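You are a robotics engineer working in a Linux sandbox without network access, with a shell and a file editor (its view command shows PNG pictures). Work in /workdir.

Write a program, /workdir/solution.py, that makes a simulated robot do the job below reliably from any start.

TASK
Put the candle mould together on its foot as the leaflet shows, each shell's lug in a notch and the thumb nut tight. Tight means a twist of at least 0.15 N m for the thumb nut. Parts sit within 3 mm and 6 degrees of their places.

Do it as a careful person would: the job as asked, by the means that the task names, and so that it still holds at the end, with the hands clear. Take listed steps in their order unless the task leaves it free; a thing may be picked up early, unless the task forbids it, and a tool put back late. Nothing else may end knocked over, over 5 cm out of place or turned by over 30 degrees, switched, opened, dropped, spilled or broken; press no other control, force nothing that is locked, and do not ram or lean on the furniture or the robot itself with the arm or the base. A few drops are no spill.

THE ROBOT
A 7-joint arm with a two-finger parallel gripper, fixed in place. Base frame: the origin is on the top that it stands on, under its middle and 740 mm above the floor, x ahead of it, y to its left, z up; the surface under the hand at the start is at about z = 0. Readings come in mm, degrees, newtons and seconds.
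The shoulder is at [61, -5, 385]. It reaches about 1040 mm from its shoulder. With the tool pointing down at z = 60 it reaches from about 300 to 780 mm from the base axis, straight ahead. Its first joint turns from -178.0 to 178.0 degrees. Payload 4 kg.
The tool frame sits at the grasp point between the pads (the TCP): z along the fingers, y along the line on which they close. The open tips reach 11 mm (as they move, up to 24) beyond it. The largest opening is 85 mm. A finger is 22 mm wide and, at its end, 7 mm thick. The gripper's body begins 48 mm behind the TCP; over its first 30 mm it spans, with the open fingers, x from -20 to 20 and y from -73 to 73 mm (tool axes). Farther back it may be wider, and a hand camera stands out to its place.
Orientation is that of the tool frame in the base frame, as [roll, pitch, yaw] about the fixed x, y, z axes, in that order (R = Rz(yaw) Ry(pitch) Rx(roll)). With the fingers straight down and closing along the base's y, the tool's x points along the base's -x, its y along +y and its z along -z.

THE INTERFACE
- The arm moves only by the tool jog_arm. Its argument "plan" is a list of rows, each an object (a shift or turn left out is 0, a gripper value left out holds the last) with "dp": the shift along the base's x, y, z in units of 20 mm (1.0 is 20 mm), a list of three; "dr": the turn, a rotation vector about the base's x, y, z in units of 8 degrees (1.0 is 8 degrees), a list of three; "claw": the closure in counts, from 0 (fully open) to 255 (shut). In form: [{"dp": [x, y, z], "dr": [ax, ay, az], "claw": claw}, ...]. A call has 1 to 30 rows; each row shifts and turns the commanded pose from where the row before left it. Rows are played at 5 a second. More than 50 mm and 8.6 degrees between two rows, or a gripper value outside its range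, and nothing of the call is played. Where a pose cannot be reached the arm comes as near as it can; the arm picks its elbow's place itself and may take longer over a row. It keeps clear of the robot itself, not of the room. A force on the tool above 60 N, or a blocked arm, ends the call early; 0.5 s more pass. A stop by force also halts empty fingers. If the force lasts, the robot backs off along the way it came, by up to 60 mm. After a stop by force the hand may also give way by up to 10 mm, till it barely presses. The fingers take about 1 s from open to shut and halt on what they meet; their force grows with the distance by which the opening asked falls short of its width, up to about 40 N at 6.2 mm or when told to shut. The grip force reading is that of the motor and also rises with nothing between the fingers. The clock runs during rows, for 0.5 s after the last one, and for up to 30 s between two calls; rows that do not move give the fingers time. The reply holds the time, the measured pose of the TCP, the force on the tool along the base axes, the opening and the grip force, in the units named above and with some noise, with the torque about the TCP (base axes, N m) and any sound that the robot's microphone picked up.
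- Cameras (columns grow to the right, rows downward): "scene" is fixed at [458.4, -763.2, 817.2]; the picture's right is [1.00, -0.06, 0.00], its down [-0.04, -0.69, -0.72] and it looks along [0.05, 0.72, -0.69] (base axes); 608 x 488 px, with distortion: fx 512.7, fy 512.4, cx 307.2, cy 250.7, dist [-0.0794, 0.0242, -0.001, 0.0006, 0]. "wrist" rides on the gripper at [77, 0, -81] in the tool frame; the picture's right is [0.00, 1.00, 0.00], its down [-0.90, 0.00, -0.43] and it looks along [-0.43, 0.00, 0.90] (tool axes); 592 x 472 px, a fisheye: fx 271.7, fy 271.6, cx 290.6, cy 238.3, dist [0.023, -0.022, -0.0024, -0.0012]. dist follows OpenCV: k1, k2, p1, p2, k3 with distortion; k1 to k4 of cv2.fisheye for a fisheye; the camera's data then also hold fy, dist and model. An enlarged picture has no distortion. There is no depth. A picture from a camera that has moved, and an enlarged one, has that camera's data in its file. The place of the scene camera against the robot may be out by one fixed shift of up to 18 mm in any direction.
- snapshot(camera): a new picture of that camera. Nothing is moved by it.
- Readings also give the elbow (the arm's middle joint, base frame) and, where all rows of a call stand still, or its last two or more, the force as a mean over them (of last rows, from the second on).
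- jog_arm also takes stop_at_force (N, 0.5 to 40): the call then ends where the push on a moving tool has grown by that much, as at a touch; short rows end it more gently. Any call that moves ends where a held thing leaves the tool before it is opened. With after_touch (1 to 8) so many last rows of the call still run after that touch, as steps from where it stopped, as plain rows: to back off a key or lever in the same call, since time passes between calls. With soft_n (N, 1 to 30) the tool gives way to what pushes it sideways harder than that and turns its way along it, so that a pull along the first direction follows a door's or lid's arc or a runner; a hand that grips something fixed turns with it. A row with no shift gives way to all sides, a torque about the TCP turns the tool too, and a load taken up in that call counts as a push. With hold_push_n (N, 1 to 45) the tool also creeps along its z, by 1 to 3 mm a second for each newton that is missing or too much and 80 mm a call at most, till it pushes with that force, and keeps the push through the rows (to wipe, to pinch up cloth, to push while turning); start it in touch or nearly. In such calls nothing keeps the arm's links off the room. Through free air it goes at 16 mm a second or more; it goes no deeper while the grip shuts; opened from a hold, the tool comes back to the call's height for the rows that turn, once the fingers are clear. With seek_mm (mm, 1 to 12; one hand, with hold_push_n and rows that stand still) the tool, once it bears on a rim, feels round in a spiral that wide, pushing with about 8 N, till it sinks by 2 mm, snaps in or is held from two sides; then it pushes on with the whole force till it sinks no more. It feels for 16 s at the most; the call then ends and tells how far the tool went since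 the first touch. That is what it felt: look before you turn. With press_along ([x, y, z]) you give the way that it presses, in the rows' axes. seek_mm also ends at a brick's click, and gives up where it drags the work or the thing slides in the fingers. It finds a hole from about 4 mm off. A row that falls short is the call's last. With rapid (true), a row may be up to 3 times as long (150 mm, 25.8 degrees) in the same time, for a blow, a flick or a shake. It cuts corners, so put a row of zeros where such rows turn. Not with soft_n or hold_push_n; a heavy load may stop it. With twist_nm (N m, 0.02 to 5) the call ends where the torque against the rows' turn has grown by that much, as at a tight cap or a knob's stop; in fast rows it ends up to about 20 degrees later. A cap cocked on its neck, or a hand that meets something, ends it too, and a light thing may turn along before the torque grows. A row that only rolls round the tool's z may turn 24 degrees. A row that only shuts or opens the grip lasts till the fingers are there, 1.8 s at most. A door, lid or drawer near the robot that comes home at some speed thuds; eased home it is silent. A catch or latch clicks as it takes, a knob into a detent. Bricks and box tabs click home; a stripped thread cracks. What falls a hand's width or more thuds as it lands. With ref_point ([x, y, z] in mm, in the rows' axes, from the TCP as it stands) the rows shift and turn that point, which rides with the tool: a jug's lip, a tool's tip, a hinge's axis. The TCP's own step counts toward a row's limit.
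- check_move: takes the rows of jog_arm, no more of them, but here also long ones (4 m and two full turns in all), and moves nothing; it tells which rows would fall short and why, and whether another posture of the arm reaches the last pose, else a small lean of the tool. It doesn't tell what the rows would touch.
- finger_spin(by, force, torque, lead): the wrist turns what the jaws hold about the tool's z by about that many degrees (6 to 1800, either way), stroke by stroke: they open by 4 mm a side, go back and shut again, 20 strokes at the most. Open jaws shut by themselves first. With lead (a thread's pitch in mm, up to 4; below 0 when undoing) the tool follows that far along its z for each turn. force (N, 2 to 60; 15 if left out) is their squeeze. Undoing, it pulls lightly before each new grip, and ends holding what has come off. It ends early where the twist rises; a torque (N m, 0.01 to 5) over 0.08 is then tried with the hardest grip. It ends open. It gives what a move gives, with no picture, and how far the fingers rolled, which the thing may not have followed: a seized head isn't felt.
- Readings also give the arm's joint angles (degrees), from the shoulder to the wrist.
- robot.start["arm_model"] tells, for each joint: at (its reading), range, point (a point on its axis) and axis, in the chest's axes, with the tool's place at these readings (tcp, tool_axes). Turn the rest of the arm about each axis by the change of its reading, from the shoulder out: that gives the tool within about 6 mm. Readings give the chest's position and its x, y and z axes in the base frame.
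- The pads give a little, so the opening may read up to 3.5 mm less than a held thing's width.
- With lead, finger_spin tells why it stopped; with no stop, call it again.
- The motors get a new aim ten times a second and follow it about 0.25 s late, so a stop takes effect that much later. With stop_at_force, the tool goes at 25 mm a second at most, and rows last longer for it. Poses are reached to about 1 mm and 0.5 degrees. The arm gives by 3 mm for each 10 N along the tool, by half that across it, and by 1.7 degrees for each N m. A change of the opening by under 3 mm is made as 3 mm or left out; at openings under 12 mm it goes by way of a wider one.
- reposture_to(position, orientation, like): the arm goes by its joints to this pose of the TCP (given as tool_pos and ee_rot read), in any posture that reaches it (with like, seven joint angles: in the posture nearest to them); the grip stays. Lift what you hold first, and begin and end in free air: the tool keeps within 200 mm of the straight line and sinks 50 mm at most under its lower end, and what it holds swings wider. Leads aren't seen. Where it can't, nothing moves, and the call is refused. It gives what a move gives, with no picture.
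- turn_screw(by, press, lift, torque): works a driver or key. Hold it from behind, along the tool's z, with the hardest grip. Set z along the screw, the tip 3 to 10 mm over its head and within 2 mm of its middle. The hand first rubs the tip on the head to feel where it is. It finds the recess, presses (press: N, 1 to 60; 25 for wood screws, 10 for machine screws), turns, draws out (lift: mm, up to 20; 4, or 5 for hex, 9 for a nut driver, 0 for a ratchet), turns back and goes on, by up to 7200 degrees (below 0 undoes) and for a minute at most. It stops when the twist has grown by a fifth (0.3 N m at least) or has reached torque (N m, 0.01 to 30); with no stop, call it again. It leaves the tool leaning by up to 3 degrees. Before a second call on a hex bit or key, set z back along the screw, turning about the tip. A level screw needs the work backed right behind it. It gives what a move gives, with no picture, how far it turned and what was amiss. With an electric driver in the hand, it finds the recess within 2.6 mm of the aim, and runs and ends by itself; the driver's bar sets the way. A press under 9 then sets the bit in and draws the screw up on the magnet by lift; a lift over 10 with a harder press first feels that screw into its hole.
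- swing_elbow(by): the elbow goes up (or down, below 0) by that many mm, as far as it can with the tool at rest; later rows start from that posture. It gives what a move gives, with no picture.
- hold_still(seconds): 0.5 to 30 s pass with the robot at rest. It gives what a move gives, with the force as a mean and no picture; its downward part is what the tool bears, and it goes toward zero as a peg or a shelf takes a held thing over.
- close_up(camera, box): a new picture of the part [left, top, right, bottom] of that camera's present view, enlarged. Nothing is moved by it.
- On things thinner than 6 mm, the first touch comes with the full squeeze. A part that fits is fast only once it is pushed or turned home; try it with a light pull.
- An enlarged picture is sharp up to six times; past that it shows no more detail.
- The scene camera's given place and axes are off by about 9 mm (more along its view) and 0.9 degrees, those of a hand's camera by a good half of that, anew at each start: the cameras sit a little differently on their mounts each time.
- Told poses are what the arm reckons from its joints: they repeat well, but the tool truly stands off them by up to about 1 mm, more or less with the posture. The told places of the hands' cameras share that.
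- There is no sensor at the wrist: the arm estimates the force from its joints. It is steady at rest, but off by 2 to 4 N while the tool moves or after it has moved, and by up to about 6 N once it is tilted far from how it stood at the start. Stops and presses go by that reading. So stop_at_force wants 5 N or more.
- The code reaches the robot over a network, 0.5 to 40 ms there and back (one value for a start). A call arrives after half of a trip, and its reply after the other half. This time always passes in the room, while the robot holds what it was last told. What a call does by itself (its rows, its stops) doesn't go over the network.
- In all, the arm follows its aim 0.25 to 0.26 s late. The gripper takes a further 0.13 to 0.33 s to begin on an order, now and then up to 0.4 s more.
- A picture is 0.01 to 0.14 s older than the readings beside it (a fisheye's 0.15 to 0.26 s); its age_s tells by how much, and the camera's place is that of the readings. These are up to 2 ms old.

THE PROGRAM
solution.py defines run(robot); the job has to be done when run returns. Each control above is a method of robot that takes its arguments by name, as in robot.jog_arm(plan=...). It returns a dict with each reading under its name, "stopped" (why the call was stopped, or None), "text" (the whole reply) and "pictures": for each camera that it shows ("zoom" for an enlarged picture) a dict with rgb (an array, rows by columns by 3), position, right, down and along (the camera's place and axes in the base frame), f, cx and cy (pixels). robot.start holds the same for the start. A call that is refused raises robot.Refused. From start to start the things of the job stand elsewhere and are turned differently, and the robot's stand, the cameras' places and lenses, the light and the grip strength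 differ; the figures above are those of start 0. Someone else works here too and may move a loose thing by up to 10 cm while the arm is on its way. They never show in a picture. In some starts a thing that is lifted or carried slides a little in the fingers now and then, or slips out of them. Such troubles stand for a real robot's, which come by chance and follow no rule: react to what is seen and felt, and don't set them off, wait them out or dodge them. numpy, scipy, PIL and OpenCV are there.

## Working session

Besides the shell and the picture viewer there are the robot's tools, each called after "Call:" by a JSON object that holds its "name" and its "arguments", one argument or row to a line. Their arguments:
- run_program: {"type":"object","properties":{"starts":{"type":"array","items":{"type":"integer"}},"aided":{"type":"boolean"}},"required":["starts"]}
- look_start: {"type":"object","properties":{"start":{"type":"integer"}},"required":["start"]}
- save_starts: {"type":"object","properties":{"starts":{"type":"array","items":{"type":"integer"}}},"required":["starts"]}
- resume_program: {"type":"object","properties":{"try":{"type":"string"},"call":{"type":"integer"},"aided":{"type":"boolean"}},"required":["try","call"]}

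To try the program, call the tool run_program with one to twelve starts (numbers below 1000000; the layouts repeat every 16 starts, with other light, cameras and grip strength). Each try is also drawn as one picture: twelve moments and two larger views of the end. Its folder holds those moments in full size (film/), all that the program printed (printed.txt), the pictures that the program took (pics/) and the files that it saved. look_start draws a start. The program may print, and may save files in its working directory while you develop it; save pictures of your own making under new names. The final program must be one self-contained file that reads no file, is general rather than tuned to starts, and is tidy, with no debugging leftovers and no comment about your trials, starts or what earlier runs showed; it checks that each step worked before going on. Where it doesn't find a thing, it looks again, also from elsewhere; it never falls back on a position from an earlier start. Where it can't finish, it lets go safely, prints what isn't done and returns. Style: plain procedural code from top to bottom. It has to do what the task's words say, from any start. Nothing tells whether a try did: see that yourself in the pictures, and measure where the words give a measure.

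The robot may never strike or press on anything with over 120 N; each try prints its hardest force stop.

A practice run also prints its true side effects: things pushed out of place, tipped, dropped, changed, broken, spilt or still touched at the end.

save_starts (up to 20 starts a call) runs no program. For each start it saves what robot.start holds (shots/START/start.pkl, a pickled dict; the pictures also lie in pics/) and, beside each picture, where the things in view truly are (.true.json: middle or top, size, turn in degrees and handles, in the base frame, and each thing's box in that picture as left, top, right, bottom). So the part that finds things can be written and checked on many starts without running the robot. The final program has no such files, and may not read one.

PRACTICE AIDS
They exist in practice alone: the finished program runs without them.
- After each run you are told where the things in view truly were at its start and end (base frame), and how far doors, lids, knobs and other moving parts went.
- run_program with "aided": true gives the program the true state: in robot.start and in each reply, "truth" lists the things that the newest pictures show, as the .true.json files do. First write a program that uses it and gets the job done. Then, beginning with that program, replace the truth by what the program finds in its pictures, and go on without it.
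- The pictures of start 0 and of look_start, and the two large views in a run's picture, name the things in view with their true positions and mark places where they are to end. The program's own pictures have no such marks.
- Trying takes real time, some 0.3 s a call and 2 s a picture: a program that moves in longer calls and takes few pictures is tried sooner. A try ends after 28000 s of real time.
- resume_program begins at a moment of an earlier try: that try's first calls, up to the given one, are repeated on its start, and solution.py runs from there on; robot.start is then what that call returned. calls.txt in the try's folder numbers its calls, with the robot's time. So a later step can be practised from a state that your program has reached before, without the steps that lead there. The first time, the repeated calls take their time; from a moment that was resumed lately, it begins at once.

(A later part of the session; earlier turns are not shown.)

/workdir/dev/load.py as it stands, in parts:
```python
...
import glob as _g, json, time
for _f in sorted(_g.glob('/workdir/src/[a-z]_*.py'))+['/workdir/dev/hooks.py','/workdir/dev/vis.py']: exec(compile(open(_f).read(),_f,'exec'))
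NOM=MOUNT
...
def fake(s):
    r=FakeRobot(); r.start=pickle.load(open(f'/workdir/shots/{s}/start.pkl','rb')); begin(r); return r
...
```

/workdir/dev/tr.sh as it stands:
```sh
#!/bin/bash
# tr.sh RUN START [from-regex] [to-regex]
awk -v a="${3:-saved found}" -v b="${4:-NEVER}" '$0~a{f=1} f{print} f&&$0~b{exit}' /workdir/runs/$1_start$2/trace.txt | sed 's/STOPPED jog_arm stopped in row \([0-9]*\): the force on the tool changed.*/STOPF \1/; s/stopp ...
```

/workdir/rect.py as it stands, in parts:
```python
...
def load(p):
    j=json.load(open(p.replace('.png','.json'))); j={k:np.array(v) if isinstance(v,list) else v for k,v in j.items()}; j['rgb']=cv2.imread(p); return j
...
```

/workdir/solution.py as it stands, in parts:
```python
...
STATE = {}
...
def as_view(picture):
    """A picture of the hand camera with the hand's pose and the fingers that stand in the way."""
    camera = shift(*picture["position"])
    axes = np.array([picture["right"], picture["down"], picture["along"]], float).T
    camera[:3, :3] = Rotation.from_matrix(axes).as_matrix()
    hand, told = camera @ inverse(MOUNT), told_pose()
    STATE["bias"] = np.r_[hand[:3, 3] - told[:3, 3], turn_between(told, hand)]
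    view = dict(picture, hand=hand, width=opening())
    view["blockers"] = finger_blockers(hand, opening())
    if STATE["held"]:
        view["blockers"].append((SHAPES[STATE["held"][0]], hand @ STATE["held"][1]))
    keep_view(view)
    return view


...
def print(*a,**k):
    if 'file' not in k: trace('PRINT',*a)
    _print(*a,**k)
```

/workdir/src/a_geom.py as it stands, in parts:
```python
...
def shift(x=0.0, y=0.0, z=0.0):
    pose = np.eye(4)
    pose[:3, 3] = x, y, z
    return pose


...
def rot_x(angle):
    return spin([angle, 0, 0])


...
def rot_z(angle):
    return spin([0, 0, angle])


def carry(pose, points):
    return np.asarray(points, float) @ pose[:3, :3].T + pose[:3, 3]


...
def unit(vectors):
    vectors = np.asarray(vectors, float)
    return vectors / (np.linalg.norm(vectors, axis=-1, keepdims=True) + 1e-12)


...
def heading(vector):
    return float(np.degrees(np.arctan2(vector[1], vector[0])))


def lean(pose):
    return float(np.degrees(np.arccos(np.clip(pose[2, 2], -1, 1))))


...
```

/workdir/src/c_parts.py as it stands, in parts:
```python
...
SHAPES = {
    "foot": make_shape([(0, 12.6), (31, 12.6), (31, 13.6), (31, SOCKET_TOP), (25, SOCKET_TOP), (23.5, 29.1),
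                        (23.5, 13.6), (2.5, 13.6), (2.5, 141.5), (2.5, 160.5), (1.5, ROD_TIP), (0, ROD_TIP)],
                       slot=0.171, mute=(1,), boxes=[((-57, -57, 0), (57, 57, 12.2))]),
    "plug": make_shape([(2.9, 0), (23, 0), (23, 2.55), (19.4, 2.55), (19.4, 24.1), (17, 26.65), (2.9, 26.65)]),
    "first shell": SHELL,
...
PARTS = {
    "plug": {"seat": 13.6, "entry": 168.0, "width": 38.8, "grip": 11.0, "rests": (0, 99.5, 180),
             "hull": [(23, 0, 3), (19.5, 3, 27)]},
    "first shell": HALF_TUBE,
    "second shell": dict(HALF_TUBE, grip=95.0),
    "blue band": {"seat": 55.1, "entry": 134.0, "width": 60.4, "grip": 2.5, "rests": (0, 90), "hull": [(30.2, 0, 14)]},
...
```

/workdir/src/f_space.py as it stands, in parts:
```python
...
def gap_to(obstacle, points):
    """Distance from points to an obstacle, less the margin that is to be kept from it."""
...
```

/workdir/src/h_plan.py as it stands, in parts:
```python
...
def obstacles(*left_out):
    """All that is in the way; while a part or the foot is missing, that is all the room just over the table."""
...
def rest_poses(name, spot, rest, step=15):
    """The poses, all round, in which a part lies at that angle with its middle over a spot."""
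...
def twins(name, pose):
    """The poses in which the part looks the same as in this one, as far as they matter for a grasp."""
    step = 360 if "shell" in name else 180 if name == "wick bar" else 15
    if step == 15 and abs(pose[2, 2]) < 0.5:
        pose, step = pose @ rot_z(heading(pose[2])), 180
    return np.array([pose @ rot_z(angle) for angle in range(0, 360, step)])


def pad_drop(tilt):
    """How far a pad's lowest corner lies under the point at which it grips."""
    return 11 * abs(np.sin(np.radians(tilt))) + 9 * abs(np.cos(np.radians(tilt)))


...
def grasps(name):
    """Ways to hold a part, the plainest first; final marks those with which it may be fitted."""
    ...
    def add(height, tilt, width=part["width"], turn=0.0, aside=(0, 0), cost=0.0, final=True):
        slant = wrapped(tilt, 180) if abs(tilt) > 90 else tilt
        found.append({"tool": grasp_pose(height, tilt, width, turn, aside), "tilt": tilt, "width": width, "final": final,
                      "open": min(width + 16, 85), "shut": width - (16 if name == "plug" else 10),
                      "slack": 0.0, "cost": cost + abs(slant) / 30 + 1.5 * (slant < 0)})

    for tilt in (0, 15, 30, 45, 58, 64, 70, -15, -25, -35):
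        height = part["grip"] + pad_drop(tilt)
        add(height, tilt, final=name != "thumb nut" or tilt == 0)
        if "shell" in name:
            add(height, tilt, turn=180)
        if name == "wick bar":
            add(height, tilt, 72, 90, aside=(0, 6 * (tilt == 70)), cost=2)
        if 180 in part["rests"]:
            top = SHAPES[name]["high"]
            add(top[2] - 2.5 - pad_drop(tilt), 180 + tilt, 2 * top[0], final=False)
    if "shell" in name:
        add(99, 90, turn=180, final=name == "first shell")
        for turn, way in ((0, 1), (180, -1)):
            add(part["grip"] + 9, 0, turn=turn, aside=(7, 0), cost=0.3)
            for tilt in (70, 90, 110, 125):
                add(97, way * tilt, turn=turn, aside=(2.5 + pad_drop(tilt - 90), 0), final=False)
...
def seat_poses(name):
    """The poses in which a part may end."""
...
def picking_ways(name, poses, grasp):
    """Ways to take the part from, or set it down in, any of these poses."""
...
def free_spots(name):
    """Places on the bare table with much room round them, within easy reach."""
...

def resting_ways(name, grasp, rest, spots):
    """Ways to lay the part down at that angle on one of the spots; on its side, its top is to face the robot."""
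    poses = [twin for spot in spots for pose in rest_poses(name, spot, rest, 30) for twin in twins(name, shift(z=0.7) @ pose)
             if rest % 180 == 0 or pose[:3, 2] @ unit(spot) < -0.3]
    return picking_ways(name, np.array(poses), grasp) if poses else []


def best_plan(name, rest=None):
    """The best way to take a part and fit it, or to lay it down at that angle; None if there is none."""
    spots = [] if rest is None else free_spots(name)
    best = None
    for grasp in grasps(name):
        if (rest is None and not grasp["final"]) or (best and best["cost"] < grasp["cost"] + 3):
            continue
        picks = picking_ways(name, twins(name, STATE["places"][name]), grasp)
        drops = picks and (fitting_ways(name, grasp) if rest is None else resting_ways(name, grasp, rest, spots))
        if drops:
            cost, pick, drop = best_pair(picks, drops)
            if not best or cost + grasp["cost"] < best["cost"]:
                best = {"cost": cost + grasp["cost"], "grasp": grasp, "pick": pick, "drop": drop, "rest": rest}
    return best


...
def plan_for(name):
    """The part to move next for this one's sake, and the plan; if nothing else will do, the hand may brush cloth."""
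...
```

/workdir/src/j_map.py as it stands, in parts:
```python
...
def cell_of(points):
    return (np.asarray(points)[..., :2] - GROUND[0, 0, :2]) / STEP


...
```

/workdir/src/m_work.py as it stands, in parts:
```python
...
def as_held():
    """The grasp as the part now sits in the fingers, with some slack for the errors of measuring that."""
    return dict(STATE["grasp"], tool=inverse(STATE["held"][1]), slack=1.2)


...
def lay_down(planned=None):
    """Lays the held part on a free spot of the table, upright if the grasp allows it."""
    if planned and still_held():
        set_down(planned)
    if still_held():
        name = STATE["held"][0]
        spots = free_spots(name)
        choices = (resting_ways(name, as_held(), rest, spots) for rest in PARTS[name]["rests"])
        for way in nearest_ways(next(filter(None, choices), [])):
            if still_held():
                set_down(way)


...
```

View /workdir/runs/022_start110/film.png

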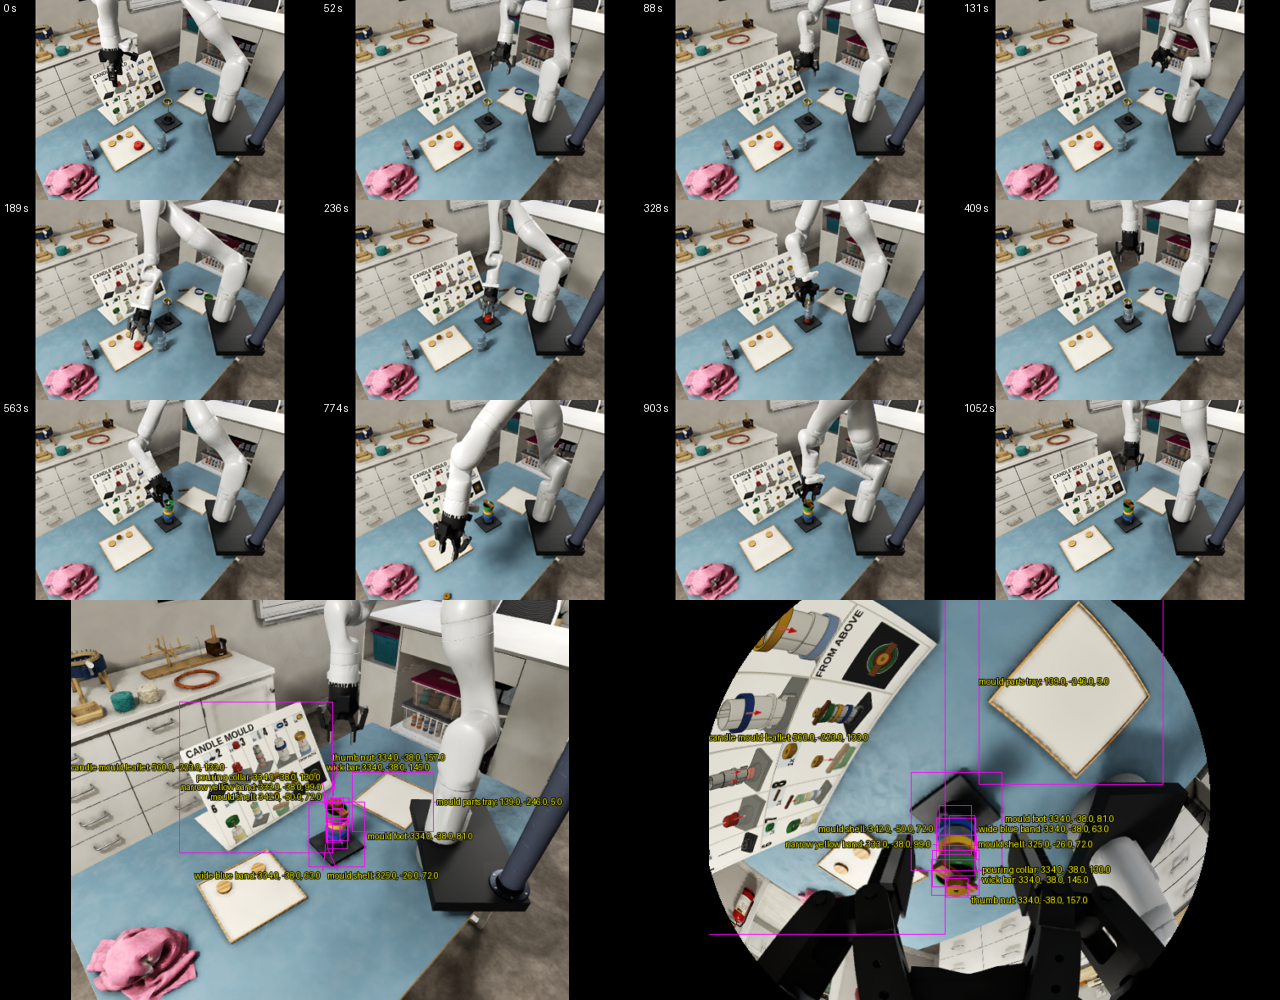

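```bash
cd /workdir; W=180 dev/tr.sh 022 110 "saved wick_bar" "saved thumb_nut" | grep -v "feel"; echo; W=180 dev/tr.sh 022 104 "saved collar" "saved wick_bar" | grep -v feel; W=150 dev/tr.sh 022 104 "saved first_shell" "saved second_shell" | grep  "plan\|gripped\|PRINT\|in hand"
```

```text
[622 c407] saved wick_bar
[622 c407] plan thumb nut None 6.73 0 26.7 [9.05 47.96 0.0 86.98 0.0 45.05 5.94] [-10.72 -1.04 0.0 134.05 -0.21 47.19 -41.69]
[628 c412] part thumb nut [0.77] 0.77 [0.18 -0.11 -0.5] [588.17 85.39 4.6] -165.0
[631 c414] part thumb nut [0.77] 0.77 [0.04 -0.03 0.17] [588.21 85.37 4.78] -165.01
[636 c417] gripped 26.4 34.1 [0.2 -0.4 0.1]
[639 c420] in hand thumb nut 0.76 [-0.06 0.99 0.41] [0.16 0.0 -0.0] w 26.4 34.1
[642 c421] STOPPED reposture_to the held thing left the tool
[642 c421] TEXT ['heard: thud']
[643 c422] PRINT The thumb nut has left the fingers.
[643 c422] LOST 17.2 0.1 [395.46 -22.48 234.84]
[653 c429] thumb nut spots [[[468.0 28.0] 0.5] [[256.0 -84.0] 0.1899999976158142] [[-92.0 -460.0] 0.18000000715255737] [[292.0 -124.0] 0.17000000178813934]]
[661 c435] inspect thumb nut [468.0 28.0] 0 1 0.65 [470.71 31.64 -5.82] 0.0 loose 0.65 0.44
[661 c435] inspect thumb nut [468.0 28.0] 90 1 0.25 [489.48 42.39 12.05] -149.26 loose 0.31 84.64
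[661 c435] inspect thumb nut [468.0 28.0] 180 1 0.66 [470.72 31.66 14.08] -180.0 loose 0.66 179.82
[661 c435] plan thumb nut 90 7.27 145 26.72 [18.19 59.55 0.0 72.22 15.2 80.56 19.93] [12.05 73.86 0.0 53.16 -33.65 98.06 147.31]
[668 c440] part thumb nut [0.63] 0.63 [-0.34 -0.16 0.38] [470.37 31.5 14.47] 45.0
[671 c442] part thumb nut [0.61] 0.64 [0.13 0.28 0.31] [470.51 31.79 14.78] 45.0
[676 c445] gripped 26.8 35.9 [0.5 -0.4 0.9]
[690 c450] in hand thumb nut 0.76 [0.08 0.11 0.49] [0.02 0.13 -0.14] w 26.8 34.9
[713 c461] thumb nut spots [[[416.0 300.0] 0.3799999952316284] [[96.0 136.0] 0.2199999988079071] [[404.0 0.0] 0.11999999731779099] [[372.0 40.0] 0.11999999731779099]]
[718 c465] inspect thumb nut [416.0 300.0] 0 1 0.25 [415.13 300.67 2.05] 0.0 loose 0.27 9.23
[718 c465] inspect thumb nut [416.0 300.0] 90 1 0.78 [425.65 295.21 12.8] -30.81 loose 0.78 90.07
[718 c465] plan thumb nut 0 4.52 64 26.7 [62.13 43.87 0.0 107.1 43.53 39.44 49.65] [7.3 61.66 0.0 121.32 66.39 -65.17 3.04]
[725 c470] part thumb nut [0.8] 0.8 [0.03 -0.4 0.41] [425.67 294.81 13.21] 148.37
[728 c472] part thumb nut [0.81] 0.82 [0.03 0.1 0.1] [425.71 294.91 13.3] 148.36
[733 c475] gripped 26.0 36.3 [-1.1 -1.5 0.1]
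[746 c482] in hand thumb nut 0.76 [-0.09 0.04 0.52] [-0.0 0.64 -0.08] w 26.0 35.9
[768 c494] thumb nut spots [[[500.0 376.0] 0.4000000059604645] [[88.0 160.0] 0.23999999463558197] [[140.0 -232.0] 0.2199999988079071] [[152.0 32.0] 0.17000000178813934]]
[774 c498] inspect thumb nut [500.0 376.0] 0 1 0.77 [500.13 379.96 0.06] -0.0 loose 0.77 0.67
[774 c498] plan thumb nut None 7.62 0 26.7 [40.66 52.74 0.0 75.6 0.0 51.65 124.33] [-7.23 13.15 0.0 117.26 -0.22 49.78 134.82]
[787 c504] part thumb nut [0.76] 0.76 [-0.36 -0.16 0.06] [499.77 379.8 0.13] -15.0
[789 c506] part thumb nut [0.76] 0.77 [0.04 -0.05 0.03] [499.8 379.76 0.16] -15.0
[794 c509] gripped 26.0 33.5 [1.3 -1.9 1.5]
[798 c512] in hand thumb nut 0.78 [-0.52 -0.21 0.6] [-0.06 -0.04 -0.0] w 26.0 34.2
[804 c517] foot [0.7] [0.4 0.21 -0.43] 127.55 tip [334.11 -39.07 161.02]
[806 c519] in hand thumb nut 0.68 [0.1 0.03 -0.12] [-0.04 0.08 -0.0] w 26.0 33.8
[816 c526] STOPF 13
[827 c533] CHECK thumb nut 0.78 [-0.36 0.3 1.71] lean 0.37 yaw 0.0
[827 c533] saved thumb_nut

[834 c459] saved collar
[834 c459] plan wick bar None 6.82 30 18.0 [43.19 48.63 35.0 110.74 -12.2 53.92 -137.66] [46.45 49.21 0.0 67.4 22.9 83.72 -135.62]
[845 c464] part wick bar [0.95] 0.95 [-0.81 -0.21 1.33] [328.21 11.43 5.2] 45.03
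[847 c466] part wick bar [0.92] 0.94 [-0.1 -0.1 -0.04] [328.1 11.33 5.17] 45.03
[852 c469] gripped 17.9 39.9 [0.1 0.1 0.8]
[856 c472] in hand wick bar 0.95 [-0.15 0.26 0.82] [0.01 -0.84 0.07] w 17.9 39.9
[858 c473] STOPPED reposture_to the held thing left the tool
[858 c473] TEXT ['heard: thud']
[860 c475] PRINT The wick bar has left the fingers.
[860 c475] LOST 7.2 0.0 [438.16 158.4 178.62]
[874 c482] wick bar spots [[[428.0 144.0] 0.2800000011920929] [[80.0 172.0] 0.009999999776482582] [[128.0 -64.0] 0.0] [[240.0 396.0] 0.0]]
[880 c486] inspect wick bar [428.0 144.0] 0 1 0.88 [428.12 143.39 -1.23] 50.11 loose 0.89 0.28
[880 c486] plan wick bar None 5.02 0 18.0 [45.43 40.18 35.0 117.05 -40.08 35.11 -112.64] [27.14 31.37 0.0 87.34 -0.2 61.22 -109.55]
[887 c491] part wick bar [0.9] 0.91 [-0.25 0.21 0.47] [427.87 143.6 -0.76] 50.22
[890 c493] part wick bar [0.85] 0.84 [0.04 0.01 -0.23] [427.91 143.61 -0.99] 50.32
[895 c496] gripped 17.9 35.0 [-0.2 -0.6 1.2]
[898 c499] in hand wick bar 0.82 [0.55 0.17 1.36] [-0.06 -0.2 -0.23] w 17.9 34.7
[904 c504] foot [0.68] [-0.15 -0.39 -0.21] 97.48 tip [548.04 199.32 163.36]
[907 c506] in hand wick bar 0.84 [0.24 -0.15 -0.65] [0.01 0.65 0.21] w 17.9 34.0
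[925 c519] CHECK wick bar 0.88 [1.01 -0.69 -0.91] lean 0.08 yaw -0.06
[925 c519] saved wick_bar
[540 c278] plan second shell 0 5.46 25 44.7 [28.95 68.49 0.0 38.47 25.5 65.34 -77.19] [60.01 49.24 0.0 82.9 29.48 57.13 -120.28]
[556 c288] gripped 44.8 36.0 [0.3 -1.0 3.3]
[563 c293] in hand second shell 0.82 [0.19 -0.1 0.43] [-0.36 -0.34 0.05] w 44.8 36.1
[592 c308] plan second shell None 4.28 0 45.9 [43.44 45.26 0.0 84.17 -0.02 50.51 -103.71] [17.6 39.58 0.0 70.4 0.02 69.91 79.89]
[608 c318] gripped 46.1 37.3 [0.1 -0.2 1.6]
[611 c321] in hand second shell 0.76 [-0.01 0.25 0.24] [0.05 -0.06 -0.07] w 46.1 37.0
[627 c329] in hand second shell 0.71 [0.01 0.09 -0.11] [0.0 -0.06 0.41] w 46.1 37.3
[633 c331] in hand second shell 0.75 [-0.01 -0.01 -0.02] [0.0 -0.0 -0.16] w 46.1 37.2
```

Call:
{"name": "save_starts", "arguments": {
  "starts": [101]
}}

```text
start 101: the simulator could not run this start; take another
```

```bash
cd /workdir; cat > final.py <<'E'
"""Builds the tidy program from src/ without the tracing lines."""
import glob, re, sys, ast
text = ""
for f in sorted(glob.glob('/workdir/src/[a-z]_*.py')):
    text += open(f).read().strip("\n") + "\n\n\n"
lines = [l for l in text.split("\n") if not re.match(r'\s*(trace\(|keep_view\(|STATE\["tag"\] =)', l)]
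text = re.sub(r"\n{4,}", "\n\n\n", "\n".join(lines)).rstrip("\n") + "\n"
ast.parse(text)
assert "trace" not in text and '"tag"' not in text and "keep_view" not in text
open(sys.argv[1] if len(sys.argv) > 1 else '/workdir/solution.py', 'w').write(text)
print(len(text.split("\n")), "lines; over 120:", sum(len(l) > 120 for l in text.split("\n")))
E
python3 final.py /tmp/final_try.py; python3 -m pyflakes /tmp/final_try.py 2>&1 | head; python3 -m pycodestyle --version; awk 'length>120{print FILENAME":"FNR": "length}' src/*.py | wc -l; cat src/b_shapes.py
```

```text
2168 lines; over 120: 22
python3.13: No module named pyflakes
32

# ---------------------------------------------------------------- shapes

CELL = 0.1


def line_points(start, end, spacing):
    start, end = np.asarray(start, float), np.asarray(end, float)
    count = max(1, int(round(np.linalg.norm(end - start) / spacing)))
    return start + ((np.arange(count) + 0.5) / count)[:, None] * (end - start)


def make_shape(outline=(), half=False, boxes=(), slot=0.0, extra=(), mute=(), spacing=1.5):
    """A body turned from an outline of (radius, height) corners, counter-clockwise, plus boxes.

    half keeps the side x > 0; slot is the sine of the half angle of two notches on the x axis;
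    mute lists corners that show no clean edge; extra lists further lines on the surface.
    """
    outline = np.array(outline, float).reshape(-1, 2)
    sides = np.roll(outline, -1, 0) - outline
    normals = unit(np.c_[sides[:, 1], -sides[:, 0]])
    edges = []

    def add(points, tangents, outward):
        edges.append(np.c_[points, np.broadcast_to(unit(tangents), points.shape),
                           np.broadcast_to(unit(outward), points.shape)])

    for k, (radius, height) in enumerate(outline):
        if radius > 0 and k not in mute:
            span = np.pi if half else 2 * np.pi
            angle = line_points([-span / 2], [span / 2], min(spacing / radius, 0.35))[:, 0]
            radial = np.c_[np.cos(angle), np.sin(angle), 0 * angle]
            if slot and radius > 15:
                radial = radial[np.abs(radial[:, 1]) > slot + 0.01]
            out = normals[k] + normals[k - 1]
            add(radial * radius + [0, 0, height], np.cross([0, 0, 1], radial),
                radial * out[0] + [0, 0, out[1]])
        for side in (1, -1):
            pair = np.array([outline[k], outline[k] + sides[k]])
            if half:
                ends = np.c_[[0, 0], side * pair[:, 0], pair[:, 1]]
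                add(line_points(*ends, spacing), ends[1] - ends[0], [-1, side * normals[k, 0], normals[k, 1]])
            if slot and pair[:, 0].min() > 15:
                for hand in (1, -1):
                    ends = np.c_[side * np.sqrt(1 - slot ** 2) * pair[:, 0], hand * slot * pair[:, 0], pair[:, 1]]
                    add(line_points(*ends, spacing / 2), ends[1] - ends[0],
                        [side * normals[k, 0], -hand, normals[k, 1]])
    for low, high in boxes:
        for axis in range(3):
            for signs in ((-1, -1), (-1, 1), (1, -1), (1, 1)):
                out = np.insert(np.array(signs, float), axis, 0)
                along = np.eye(3)[axis]
                ends = [np.where(out + way * along > 0, high, low) for way in (-1, 1)]
                add(line_points(*ends, spacing), along, out)
    for points, tangents, outward in extra:
        add(points, tangents, outward)
    edges = np.vstack(edges)
    size = (outline.max(0) / CELL).astype(int) + 3 if len(outline) else (3, 3)
    section = np.zeros((size[1], size[0]), np.uint8)
    if len(outline):
        cv2.fillPoly(section, [np.round(outline / CELL).astype(np.int32)], 1)
    low, high = edges[:, :3].min(0), edges[:, :3].max(0)
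    return {"outline": outline, "sides": sides, "normals": normals, "half": half, "boxes": boxes,
            "slot": slot, "edges": edges, "section": section > 0, "spacing": spacing,
            "low": low, "high": high, "middle": (low + high) / 2, "reach": np.linalg.norm(high - low) / 2}


def inside(shape, points):
    x, y, z = points[..., 0], points[..., 1], points[..., 2]
    radius = np.hypot(x, y)
    rows, columns = shape["section"].shape
    hit = shape["section"][np.clip(z / CELL + 0.5, 0, rows - 1).astype(int),
                           np.clip(radius / CELL + 0.5, 0, columns - 1).astype(int)] & (z > 0)
    if shape["half"]:
        hit &= x > 0
    if shape["slot"]:
        hit &= (np.abs(y) > shape["slot"] * radius) | (radius < 15)
    for low, high in shape["boxes"]:
        hit |= ((x > low[0]) & (x < high[0]) & (y > low[1]) & (y < high[1]) & (z > low[2]) & (z < high[2]))
    return hit


def limbs(shape, eye):
    """Outlines of the shape's round faces as seen from a point given in the shape's frame."""
    found = []
    for corner, side, normal in zip(shape["outline"], shape["sides"], shape["normals"]):
        if normal[0] < 0.3:
            continue
        cosine = (corner[0] - normal[1] / normal[0] * (eye[2] - corner[1])) / (np.hypot(*eye[:2]) + 1e-6)
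        for way in (1, -1) if abs(cosine) < 1 else ():
            angle = np.arctan2(eye[1], eye[0]) + way * np.arccos(cosine)
            plane = np.array([[np.cos(angle), np.sin(angle), 0], [0, 0, 1]])
            if shape["half"] and plane[0, 0] < 0.03:
                continue
            if shape["slot"] and corner[0] > 15 and abs(plane[0, 1]) < shape["slot"]:
                continue
            points = line_points(corner, corner + side, shape["spacing"]) @ plane
            rest = np.r_[unit(side @ plane), normal @ plane]
            found.append(np.c_[points, np.tile(rest, (len(points), 1))])
    return found


def hidden(shape, points, eye, first=0.5):
    """Which points the shape hides from the eye; all given in the shape's frame."""
    way = unit(eye - points)
    with np.errstate(divide="ignore", invalid="ignore"):
        a, b = (shape["low"] - 1 - points) / way, (shape["high"] + 1 - points) / way
    enter = np.maximum(np.minimum(a, b).max(1), first)
    leave = np.minimum(np.maximum(a, b).min(1), np.linalg.norm(eye - points, axis=1))
    if "plain" in shape:
        return leave > enter
    near = np.flatnonzero(leave > enter)
    out = np.zeros(len(points), bool)
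    steps = enter[near, None] + (leave - enter)[near, None] * np.linspace(0, 1, 48) ** 1.6
    out[near] = inside(shape, points[near, None] + way[near, None] * steps[..., None]).any(1)
    return out


def seen_edges(shape, pose, eye, blockers=(), every=1):
    """Points and directions, in the base frame, of the shape's edges that the eye can see."""
    local = carry(inverse(pose), eye)
    edges = np.vstack([shape["edges"]] + limbs(shape, local))[::every]
    edges = edges[~hidden(shape, edges[:, :3] + 0.2 * edges[:, 6:9], local)]
    lifted = carry(pose, edges[:, :3] + 0.5 * edges[:, 6:9])
    free = np.ones(len(edges), bool)
    for other, place in blockers:
        back = inverse(place)
        free &= ~hidden(other, carry(back, lifted), carry(back, eye), first=1.0)
    return carry(pose, edges[free, :3]), edges[free, 3:6] @ pose[:3, :3].T
python3.13: No module named pycodestyle
```

```bash
cd /workdir; cat > dev/q4.py <<'E'
exec(open('/workdir/dev/load.py').read())
import glob,copy
seed=int(sys.argv[1]); rng=np.random.default_rng(seed); T0=time.time(); res={}
names=list(PARTS)
while time.time()-T0<float(sys.argv[2]):
    s=int(rng.integers(16)); fake(s); d=sorted(glob.glob('/workdir/runs/*_start%d/state_found.pkl'%s))
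    STATE.update(pickle.load(open(d[-1],'rb'))); P=STATE['places']
    STATE['reading']=dict(STATE['reading'])
    k=int(rng.integers(8)); n=names[k]
    for m in names[:k]: P[m]=seat_poses(m)[0]; STATE['fitted'].append(m)
    for _ in range(50):
        u=rng.random(); spot=(1-u)*P[n][:3,3]+u*P['foot'][:3,3]+np.r_[rng.normal(0,60,2),0]
        rest=PARTS[n]['rests'][rng.integers(len(PARTS[n]['rests']))]
        if 'band' in n and rng.random()<0.8: rest=0
        poses=rest_poses(n,spot,rest,15); pose=poses[rng.integers(len(poses))]
        pts=carry(pose,SHAPES[n]['edges'][::3,:3])
        if min(gap_to(b,pts).min()+b['margin'] for b in obstacles(n))>-0.2 and STATE['top'][tuple(np.round(cell_of(spot)).astype(int)[::-1])]: break
    else: continue
    P[n]=pose; first=pose; steps=[]
    near=sorted((round(float(gap_to(b,pts).min()+b['margin'])),b['name']) for b in obstacles(n) if b['name']!='table')[:2]
    for j in range(6):
        m,p=plan_for(n)
        if not p: steps.append('NONE'); break
        steps.append((m[:3],p['rest'])); P[m]=p['drop']['part']
        if p['rest'] is None: break
    ok=p is not None and p['rest'] is None
    res.setdefault((n,rest),[]).append(ok)
    if not ok:
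        print('FAIL',s,n,rest,np.round(spot[:2]),'r',round(np.hypot(*spot[:2])),near,steps,flush=True)
        pickle.dump((s,d[-1],k,first),open('/tmp/case_%d_%d.pkl'%(seed,sum(map(len,res.values()))),'wb'))
print({k:(sum(v),len(v)) for k,v in sorted(res.items())})
E
(OMP_NUM_THREADS=1 python3 dev/q4.py 1 500 > /tmp/q4a.txt 2>&1 &) ; OMP_NUM_THREADS=1 python3 dev/q4.py 2 500 > /tmp/q4b.txt 2>&1; sleep 25; cat /tmp/q4a.txt /tmp/q4b.txt | sed 's/, / /g' | cut -c1-420
```

```text
FAIL 15 wick bar 90 [ 549. -221.] r 592 [(19 'tray 0') (31 'tray 0')] ['NONE']
FAIL 11 first shell 95.4 [420. -78.] r 427 [(3 'foot') (12 'leaflet')] [('yel' 0) 'NONE']
FAIL 5 wick bar 90 [ 134. -161.] r 209 [(20 'tray 0') (45 'stand')] ['NONE']
FAIL 5 collar 180 [  95. -440.] r 450 [(23 'tray 0') (25 'tray 0')] [('col' 85.6) ('col' 85.6) ('col' 85.6) ('col' 85.6) ('col' 85.6) ('col' 85.6)]
FAIL 2 plug 99.5 [517. 136.] r 534 [(17 'peg 180 of tray 1') (46 'tray 1')] [('plu' 99.5) ('plu' 99.5) ('plu' 99.5) ('plu' 99.5) ('plu' 99.5) ('plu' 99.5)]
FAIL 0 thumb nut 90 [359. 120.] r 378 [(7 'tray 1') (22 'foot')] ['NONE']
FAIL 6 wick bar 0 [  96. -115.] r 150 [(6 'stand') (11 'tray 1')] ['NONE']
FAIL 5 thumb nut 90 [ 434. -111.] r 448 [(10 'leaflet') (11 'leaflet')] ['NONE']
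FAIL 11 yellow band 0 [255. -35.] r 257 [(0 'foot') (0 'foot')] [('wic' 0) 'NONE']
FAIL 9 yellow band 0 [ 365. -178.] r 406 [(0 'foot') (13 'leaflet')] ['NONE']
FAIL 14 yellow band 90 [ 246. -146.] r 286 [(18 'tray 1') (55 'foot')] [('wic' 0) ('col' 0) 'NONE']
FAIL 7 wick bar 0 [224.  96.] r 244 [(7 'foot') (39 'foot')] ['NONE']
FAIL 0 thumb nut 180 [236. 125.] r 267 [(37 'peg 180 of tray 1') (58 'tray 1')] [('thu' 90) ('thu' 90) ('thu' 90) ('thu' 90) ('thu' 90) ('thu' 90)]
FAIL 9 wick bar 90 [492. -56.] r 495 [(19 'leaflet') (21 'leaflet')] ['NONE']
FAIL 7 first shell -90 [173. 194.] r 260 [(2 'foot') (41 'tray 0')] [('sec' 0) 'NONE']
FAIL 6 plug 99.5 [ 392. -206.] r 442 [(1 'leaflet') (2 'leaflet')] [('yel' 0) 'NONE']
Traceback (most recent call last):
  File "/workdir/dev/q4.py" line 7 in <module>
    STATE.update(pickle.load(open(d[-1],'rb'))); P=STATE['places']
                                  ~^^^^
IndexError: list index out of range
```

```bash
cd /workdir; sleep 30; pgrep -f q4.py; wc -l /tmp/q4a.txt /tmp/q4b.txt; tail -3 /tmp/q4a.txt | cut -c1-900; for s in $(seq 0 15); do echo -n "$s:$(ls runs/*_start$s/state_found.pkl 2>/dev/null | wc -l) "; done; ls /tmp/case_*
```

```text
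8325
  13 /tmp/q4a.txt
  12 /tmp/q4b.txt
  25 total
FAIL 13 collar 85.6 [ 266. -284.] r 389 [(1, 'tray 1'), (1, 'tray 1')] [('wic', 0), 'NONE']
FAIL 6 wick bar 90 [ 282. -209.] r 351 [(48, 'tray 1'), (59, 'foot')] ['NONE']
FAIL 7 plug 180 [191. 161.] r 250 [(11, 'foot'), (39, 'foot')] [('plu', 99.5), ('plu', 99.5), ('plu', 99.5), ('plu', 99.5), ('plu', 99.5), ('plu', 99.5)]
0:2 1:0 2:3 3:2 4:2 5:1 6:3 7:2 8:3 9:1 10:3 11:3 12:4 13:1 14:1 15:3 /tmp/case_1_14.pkl
/tmp/case_1_20.pkl
/tmp/case_1_26.pkl
/tmp/case_1_30.pkl
/tmp/case_1_33.pkl
/tmp/case_1_36.pkl
/tmp/case_1_37.pkl
/tmp/case_1_49.pkl
/tmp/case_1_5.pkl
/tmp/case_1_51.pkl
/tmp/case_1_56.pkl
/tmp/case_1_59.pkl
/tmp/case_1_7.pkl
/tmp/case_2_10.pkl
/tmp/case_2_19.pkl
/tmp/case_2_2.pkl
/tmp/case_2_27.pkl
/tmp/case_2_3.pkl
/tmp/case_2_30.pkl
/tmp/case_2_36.pkl
```

```bash
cd /workdir; pkill -f q4.py; cat > dev/q5.py <<'E'
exec(open('/workdir/dev/load.py').read())
import glob
names=list(PARTS)
def load_case(f):
    s,d,k,pose=pickle.load(open(f,'rb')); fake(s); STATE.update(pickle.load(open(d,'rb'))); P=STATE['places']; n=names[k]
    for m in names[:k]: P[m]=seat_poses(m)[0]; STATE['fitted'].append(m)
    P[n]=pose; return s,n,P
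if __name__=='__main__' and 'LIB' not in globals():
  for f in sys.argv[1:]:
    s,n,P=load_case(f); pose=P[n]; steps=[]; t=time.time()
    pts=carry(pose,SHAPES[n]['edges'][::3,:3])
    near=sorted((round(float(gap_to(b,pts).min()+b['margin'])),b['name'][:7]) for b in obstacles(n) if b['name']!='table')[:2]
    for j in range(6):
        m,p=plan_for(n)
        if not p: steps.append('NONE'); break
        steps.append((m[:3],p['rest'],p['grasp']['tilt'],round(p['grasp']['width']))); P[m]=p['drop']['part']
        if p['rest'] is None: break
    print('ok  ' if p and p['rest'] is None else 'FAIL',f[10:-4],s,n,round(lean(pose)),np.round(pose[:2,3]),near,steps,'%.0fs'%(time.time()-t),flush=True)
E
cat > /tmp/t.py <<'E'
LIB=1
exec(open('/workdir/dev/q5.py').read())
for f in sorted(glob.glob('/tmp/case_*')):
    s,n,P=load_case(f)
    if (s,n) in ((5,'collar'),(2,'plug'),(0,'thumb nut'),(7,'plug')):
        m,p=plan_for(n)
        if not p: continue
        P[m]=p['drop']['part']; pose=P[n]
        print(f,s,n,pose[:3,3],'top dir',heading(pose[:3,2])-heading(pose[:3,3]),[np.round(x[:2]) for x in free_spots(n)])
        sp=free_spots(n)
        print('   ',[(g['tilt'],len(picking_ways(n,twins(n,pose),g)),len(resting_ways(n,g,0,sp))) for g in grasps(n) if g['tilt']<=90])
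E
python3 /tmp/t.py
```

```text
/tmp/case_1_20.pkl 5 collar [289.17 265.3   29.09] top dir -192.5341578824758 [array([ 160., -520.]), array([  40., -540.]), array([620., -20.]), array([280., 260.])]
    [(0, 0, 766), (15, 0, 813), (30, 0, 993), (45, 0, 589), (58, 0, 336), (-15, 0, 711), (64, 0, 226), (70, 0, 0), (-25, 0, 1085), (-35, 0, 781)]
/tmp/case_1_26.pkl 2 plug [371.38 286.57  24.19] top dir -187.65504860941164 [array([360., 280.]), array([460., 380.]), array([ 340., -360.]), array([440., -60.])]
    [(0, 0, 779), (15, 0, 843), (30, 0, 998), (45, 0, 502), (58, 0, 321), (-15, 0, 711), (64, 0, 237), (70, 0, 129), (-25, 0, 993), (-35, 0, 726)]
/tmp/case_1_59.pkl 7 plug [ 440.   -233.14   24.46] top dir 117.9177190422655 [array([440., 440.]), array([ 20., 380.]), array([ 20., 520.]), array([ 440., -220.])]
    [(0, 0, 558), (15, 0, 634), (30, 0, 614), (45, 0, 309), (58, 0, 136), (-15, 0, 513), (64, 0, 95), (70, 0, 51), (-25, 0, 621), (-35, 0, 401)]
/tmp/case_2_19.pkl 0 thumb nut [ 380.   -187.5    14.32] top dir 116.26270158510133 [array([ 380., -180.]), array([ 400., -320.]), array([ 280., -260.]), array([520., -60.])]
    [(0, 0, 793), (15, 0, 815), (30, 0, 1183), (45, 0, 753), (58, 0, 481), (-15, 0, 785), (64, 0, 366), (70, 0, 0), (-25, 0, 1174), (-35, 0, 996)]
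```

```bash
cd /workdir; python3 - <<'E'
def sub(f,a,b):
    s=open(f).read(); assert s.count(a)==1,(f,a,s.count(a)); open(f,'w').write(s.replace(a,b))
sub('src/h_plan.py','''def resting_ways(name, grasp, rest, spots):
    """Ways to lay the part down at that angle on one of the spots; on its side, its top is to face the robot."""
    poses = [twin for spot in spots for pose in rest_poses(name, spot, rest, 30) for twin in twins(name, shift(z=0.7) @ pose)
             if rest % 180 == 0 or pose[:3, 2] @ unit(spot) < -0.3]
    return picking_ways(name, np.array(poses), grasp) if poses else []
''','''def laying_poses(name, rest):
    """Poses on free spots in which a part may be left at that angle; on its side, it must be possible to right it."""
    families = [twins(name, shift(z=0.7) @ pose) for spot in free_spots(name) for pose in rest_poses(name, spot, rest, 30)]
    poses = np.array([pose for family in families for pose in family]).reshape(-1, 4, 4)
    if rest % 180 and families:
        righting = [grasp for grasp in grasps(name) if abs(grasp["tilt"]) in (45, 58, 64, 90)]
        good = {way["part"].tobytes() for grasp in righting for way in picking_ways(name, poses, grasp) if way["cost"] < 4}
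        poses = np.array([pose for family in families if any(twin.tobytes() in good for twin in family) for pose in family])
    return poses.reshape(-1, 4, 4)
''')
sub('src/h_plan.py','''    spots = [] if rest is None else free_spots(name)
''','''    poses = None if rest is None else laying_poses(name, rest)
''')
sub('src/h_plan.py','resting_ways(name, grasp, rest, spots))','picking_ways(name, poses, grasp))')
sub('src/m_work.py','''        spots = free_spots(name)
        choices = (resting_ways(name, as_held(), rest, spots) for rest in PARTS[name]["rests"])''','''        choices = (picking_ways(name, laying_poses(name, rest), as_held()) for rest in PARTS[name]["rests"])''')
sub('src/h_plan.py','''    step = 360 if "shell" in name else 180 if name == "wick bar" else 15
''','''    step = 360 if "shell" in name else 180 if name == "wick bar" else 15
    if name == "wick bar" and abs(pose[2, 2]) < 0.5:
        return np.array([pose @ flip @ rot_z(angle) for flip in (np.eye(4), shift(z=9) @ rot_x(180)) for angle in (0, 180)])
''')
sub('src/h_plan.py','''            add(height, tilt, 72, 90, aside=(0, 6 * (tilt == 70)), cost=2)
''','''            add(height, tilt, 72, 90, cost=2)
        if name == "wick bar" and tilt >= 45:
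            add(height, tilt, 72, 90, aside=(0, pad_drop(tilt - 90) - 6.8), cost=3, final=False)
''')
s=open('dev/q4.py').read()
s=s.replace("s=int(rng.integers(16)); fake(s); d=sorted(glob.glob('/workdir/runs/*_start%d/state_found.pkl'%s))","s=int(rng.integers(16)); fake(s); d=sorted(glob.glob('/workdir/runs/*_start%d/state_found.pkl'%s))\n    if not d: continue")
s=s.replace("u=rng.random(); spot=(1-u)*P[n][:3,3]+u*P['foot'][:3,3]+np.r_[rng.normal(0,60,2),0]","u=rng.random(); a,b=P[n][:3,3],P['foot'][:3,3]; spot=((1-u)*np.hypot(*a[:2])+u*np.hypot(*b[:2]))*rot_z((1-u)*heading(a)+u*heading(b))[:3,0]+np.r_[rng.normal(0,50,2),0]")
s=s.replace("rest=PARTS[n]['rests'][rng.integers(len(PARTS[n]['rests']))]","rest=rng.choice(PARTS[n]['rests'],p={'plug':(.3,.4,.3),'collar':(.45,.1,.45),'thumb nut':(.35,.15,.5),'wick bar':(.85,.15)}.get(n,(.1,.45,.45) if 'shell' in n else (.95,.05)))")
s=s.replace("        if 'band' in n and rng.random()<0.8: rest=0\n","")
s=s.replace("res.setdefault((n,rest),[])","res.setdefault((n[-5:],float(rest)),[])")
open('dev/q4.py','w').write(s)
E
export OMP_NUM_THREADS=1; (python3 dev/q5.py /tmp/case_1_* > /tmp/a.txt 2>&1 &); python3 dev/q5.py /tmp/case_2_* > /tmp/b.txt 2>&1; while pgrep -f q5.py >/dev/null; do sleep 2; done; cat /tmp/a.txt /tmp/b.txt | sed "s/, / /g; s/'//g" | cut -c1-200
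```

```text
FAIL 1_14 5 wick bar 90 [ 134. -156.] [(20 tray 0) (45 stand)] [NONE] 9s
ok   1_20 5 collar 180 [  95. -440.] [(23 tray 0) (25 tray 0)] [(col 85.6 225 59) (col None 58 59)] 4s
ok   1_26 2 plug 100 [528. 142.] [(17 peg 180) (46 tray 1)] [(plu 99.5 250 46) (plu None 64 39)] 3s
FAIL 1_30 0 thumb nut 90 [357. 128.] [(7 tray 1) (22 foot)] [NONE] 5s
FAIL 1_33 6 wick bar 0 [  96. -115.] [(6 stand) (11 tray 1)] [NONE] 4s
FAIL 1_36 5 thumb nut 90 [ 426. -113.] [(10 leaflet) (11 leaflet)] [NONE] 5s
FAIL 1_37 11 yellow band 0 [255. -35.] [(0 foot) (0 foot)] [(wic 0 -35 72) NONE] 4s
FAIL 1_49 4 plug 100 [496.  57.] [(16 tray 1) (17 foot)] [(thu 0 0 27) (sec 0 0 46) NONE] 9s
ok   1_5 15 wick bar 90 [ 546. -218.] [(19 tray 0) (31 tray 0)] [(wic 0 64 72) (wic None 0 18)] 2s
FAIL 1_51 13 collar 86 [ 273. -292.] [(1 tray 1) (1 tray 1)] [(wic 0 45 18) NONE] 9s
ok   1_56 6 wick bar 90 [ 280. -213.] [(48 tray 1) (59 foot)] [(wic 0 58 72) (wic None 30 18)] 2s
ok   1_59 7 plug 180 [191. 161.] [(11 foot) (39 foot)] [(plu 99.5 165 46) (plu None 70 39)] 1s
FAIL 1_60 9 wick bar 90 [ 179. -282.] [(26 tray 0) (28 tray 0)] [NONE] 8s
FAIL 1_62 8 wick bar 90 [546. 296.] [(2 foot) (25 tray 1)] [(thu 0 15 27) (thu 0 0 27) (thu 0 0 27) (thu 0 0 27) (thu 0 0 27) (thu 0 0 27)] 16s
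FAIL 1_68 13 thumb nut 0 [ 471. -149.] [(1 leaflet) (1 leaflet)] [NONE] 1s
FAIL 1_7 11 first shell 95 [369. -92.] [(3 foot) (12 leaflet)] [(yel 0 30 56) NONE] 9s
ok   1_70 15 thumb nut 180 [476.  27.] [(50 foot) (67 leaflet)] [(thu 90 225 27) (thu 0 64 27) (thu None 0 27)] 4s
FAIL 2_10 7 wick bar 0 [224.  96.] [(7 foot) (39 foot)] [NONE] 4s
ok   2_19 0 thumb nut 180 [236. 125.] [(37 peg 180) (58 tray 1)] [(thu 90 225 27) (thu 0 45 27) (thu None 0 27)] 5s
FAIL 2_2 9 yellow band 0 [ 365. -178.] [(0 foot) (13 leaflet)] [NONE] 2s
FAIL 2_27 9 wick bar 90 [489. -59.] [(19 leaflet) (21 leaflet)] [NONE] 9s
FAIL 2_3 14 yellow band 90 [ 253. -146.] [(18 tray 1) (55 foot)] [(wic 0 0 18) (col 0 30 59) NONE] 11s
FAIL 2_30 7 first shell 90 [159. 247.] [(2 foot) (41 tray 0)] [(sec 0 0 46) NONE] 12s
FAIL 2_36 6 plug 100 [ 379. -209.] [(1 leaflet) (2 leaflet)] [(yel 0 15 56) NONE] 8s
```

```bash
cd /workdir; mkdir -p /tmp/old; mv /tmp/case_* /tmp/old/; export OMP_NUM_THREADS=1; (python3 dev/q4.py 3 520 > /tmp/q4a.txt 2>&1 &) ; python3 dev/q4.py 4 520 > /tmp/q4b.txt 2>&1; while pgrep -f q4.py >/dev/null; do sleep 2; done; cat /tmp/q4a.txt /tmp/q4b.txt | sed "s/, / /g; s/'//g" | cut -c1-520
```

```text
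FAIL 11 wick bar 90 [ 215. -108.] r 240 [(8 tray 1) (33 foot)] [NONE]
FAIL 13 thumb nut 90 [444. -41.] r 446 [(0 foot) (46 foot)] [NONE]
FAIL 11 first shell 95.4 [510.  41.] r 512 [(13 leaflet) (13 leaflet)] [(thu 0) NONE]
FAIL 6 second shell 95.4 [604.   1.] r 604 [(3 leaflet) (6 leaflet)] [NONE]
FAIL 4 second shell -90.0 [511.   6.] r 511 [(0 foot) (19 tray 1)] [(thu 0) NONE]
FAIL 6 second shell 95.4 [613. -12.] r 613 [(2 leaflet) (3 leaflet)] [NONE]
FAIL 0 thumb nut 90 [453.  59.] r 456 [(5 foot) (42 foot)] [NONE]
FAIL 10 wick bar 90 [ 309. -180.] r 358 [(33 foot) (55 leaflet)] [NONE]
FAIL 5 first shell 95.4 [479. -35.] r 480 [(10 tray 1) (17 leaflet)] [(sec 0) (sec 0) (sec 0) (sec 0) (sec 0) (sec 0)]
FAIL 4 plug 99.5 [488.  58.] r 491 [(11 foot) (22 tray 1)] [(thu 0) (sec 0) NONE]
FAIL 9 yellow band 0 [ 250. -313.] r 401 [(0 tray 0) (9 leaflet)] [(col 0) NONE]
FAIL 15 second shell -90.0 [443.  67.] r 448 [(20 leaflet) (22 leaflet)] [NONE]
FAIL 9 yellow band 0 [327. -25.] r 328 [(0 foot) (15 foot)] [NONE]
FAIL 10 wick bar 90 [ 344. -177.] r 387 [(19 leaflet) (21 leaflet)] [NONE]
FAIL 7 blue band 0 [263. 247.] r 360 [(0 foot) (1 foot)] [NONE]
FAIL 14 first shell -90.0 [ 397. -148.] r 424 [(15 leaflet) (16 foot)] [(yel 0) NONE]
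FAIL 5 collar 0.0 [ 340. -186.] r 387 [(2 leaflet) (4 leaflet)] [NONE]
FAIL 9 thumb nut 90 [599. 154.] r 619 [(5 tray 1) (6 peg 270 of tray 1)] [NONE]
FAIL 6 yellow band 0 [ 383. -149.] r 411 [(0 foot) (18 foot)] [NONE]
FAIL 14 wick bar 0 [278. -35.] r 280 [(0 foot) (13 foot)] [NONE]
FAIL 4 blue band 0 [377.  58.] r 382 [(0 foot) (2 foot)] [NONE]
FAIL 0 first shell -90.0 [222. 119.] r 252 [(7 tray 1) (9 peg 180 of tray 1)] [(thu 0) (sec 0) (sec 0) (sec 0) (sec 0) (sec 0)]
FAIL 9 blue band 0 [ 371. -164.] r 406 [(0 foot) (15 foot)] [NONE]
FAIL 5 blue band 0 [ 117. -338.] r 358 [(0 tray 0) (44 leaflet)] [(yel 0) (col 0) (wic 0) (yel 0) (yel 0) (yel 0)]
FAIL 3 blue band 0 [505. 134.] r 523 [(0 leaflet) (20 leaflet)] [NONE]
FAIL 12 blue band 0 [ 278. -259.] r 380 [(0 tray 1) (0 tray 1)] [(yel 0) (wic 0) (yel 0) (yel 0) (yel 0) (yel 0)]
{( band 0.0): (52 61) (b nut 0.0): (5 5) (b nut 90.0): (2 5) (b nut 180.0): (11 11) (k bar 0.0): (16 17) (k bar 90.0): (2 5) (ollar 0.0): (12 13) (ollar 85.6): (2 2) (ollar 180.0): (15 15) (plug 0.0): (7 7) (plug 99.5): (10 11) (plug 180.0): (10 10) (shell -90.0): (7 11) (shell 0.0): (9 9) (shell 95.4): (25 29)}
FAIL 4 thumb nut 90 [475.  13.] r 476 [(0 foot) (17 foot)] [NONE]
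FAIL 3 blue band 0 [270. 247.] r 365 [(0 foot) (3 foot)] [NONE]
FAIL 13 collar 180.0 [ 427. -154.] r 454 [(0 foot) (11 leaflet)] [(thu 0) NONE]
FAIL 0 first shell 95.4 [216.  85.] r 232 [(2 tray 1) (15 tray 1)] [(thu 0) NONE]
FAIL 3 thumb nut 180 [397. 395.] r 560 [(0 tray 1) (22 peg 180 of tray 1)] [NONE]
FAIL 0 first shell -90.0 [217. 110.] r 243 [(16 tray 1) (19 tray 1)] [(thu 0) (sec 0) NONE]
FAIL 10 second shell -90.0 [301.  66.] r 308 [(28 foot) (57 foot)] [NONE]
FAIL 11 first shell -90.0 [414.  51.] r 417 [(16 foot) (52 foot)] [(thu 0) NONE]
FAIL 6 wick bar 90 [ 161. -318.] r 356 [(5 tray 1) (74 tray 1)] [NONE]
FAIL 2 first shell -90.0 [326.  93.] r 339 [(0 foot) (1 foot)] [NONE]
FAIL 13 second shell 95.4 [349.  10.] r 349 [(5 foot) (8 thumb nut)] [(thu 0) NONE]
FAIL 4 first shell -90.0 [574. 157.] r 595 [(0 peg 180 of tray 1) (2 second shell)] [(sec 0) (thu 0) (thu 0) (thu 0) (thu 0) (thu 0)]
FAIL 0 second shell 95.4 [421. 137.] r 442 [(2 leaflet) (3 leaflet)] [(thu 0) NONE]
FAIL 13 yellow band 0 [ 431. -160.] r 460 [(0 foot) (5 leaflet)] [(thu 0) NONE]
FAIL 13 first shell -90.0 [ 448. -128.] r 466 [(0 foot) (8 leaflet)] [(thu 0) (sec 0) NONE]
FAIL 6 thumb nut 180 [546. -39.] r 548 [(0 leaflet) (1 leaflet)] [NONE]
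FAIL 14 second shell -90.0 [372.  55.] r 376 [(0 foot) (27 foot)] [NONE]
FAIL 13 first shell 95.4 [ 456. -109.] r 469 [(4 foot) (5 leaflet)] [(thu 0) (sec 0) NONE]
FAIL 15 thumb nut 180 [440. 136.] r 461 [(4 leaflet) (6 leaflet)] [NONE]
FAIL 5 yellow band 0 [ 318. -151.] r 352 [(0 foot) (14 foot)] [(thu 0) NONE]
FAIL 5 first shell -90.0 [428. -75.] r 435 [(8 leaflet) (10 foot)] [(thu 0) (yel 0) NONE]
FAIL 2 blue band 0 [ 230. -164.] r 283 [(0 tray 0) (44 yellow band)] [(yel 0) (col 0) NONE]
FAIL 7 wick bar 0 [213.  81.] r 228 [(22 foot) (58 foot)] [NONE]
FAIL 12 first shell -90.0 [479. -94.] r 488 [(1 foot) (7 leaflet)] [NONE]
FAIL 14 blue band 0 [389. -86.] r 399 [(0 foot) (11 foot)] [(yel 0) NONE]
FAIL 3 thumb nut 90 [347. 572.] r 669 [(16 tray 1) (33 tray 1)] [NONE]
FAIL 7 second shell -90.0 [234. 400.] r 464 [(0 peg 180 of tray 0) (0 peg 270 of tray 0)] [(thu 0) NONE]
FAIL 0 second shell 95.4 [334. 288.] r 441 [(1 thumb nut) (14 tray 1)] [NONE]
FAIL 4 second shell -90.0 [490. 125.] r 506 [(9 tray 1) (11 peg 180 of tray 1)] [(thu 0) (thu 0) (thu 0) (thu 0) (thu 0) (thu 0)]
FAIL 10 blue band 90 [ 357. -182.] r 401 [(31 foot) (32 leaflet)] [(yel 0) NONE]
{( band 0.0): (27 32) ( band 90.0): (0 1) (b nut 0.0): (8 8) (b nut 90.0): (0 2) (b nut 180.0): (19 22) (k bar 0.0): (12 13) (k bar 90.0): (0 1) (ollar 0.0): (4 4) (ollar 180.0): (8 9) (plug 0.0): (7 7) (plug 99.5): (9 9) (plug 180.0): (2 2) (shell -90.0): (6 17) (shell 0.0): (10 10) (shell 95.4): (19 24)}
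```

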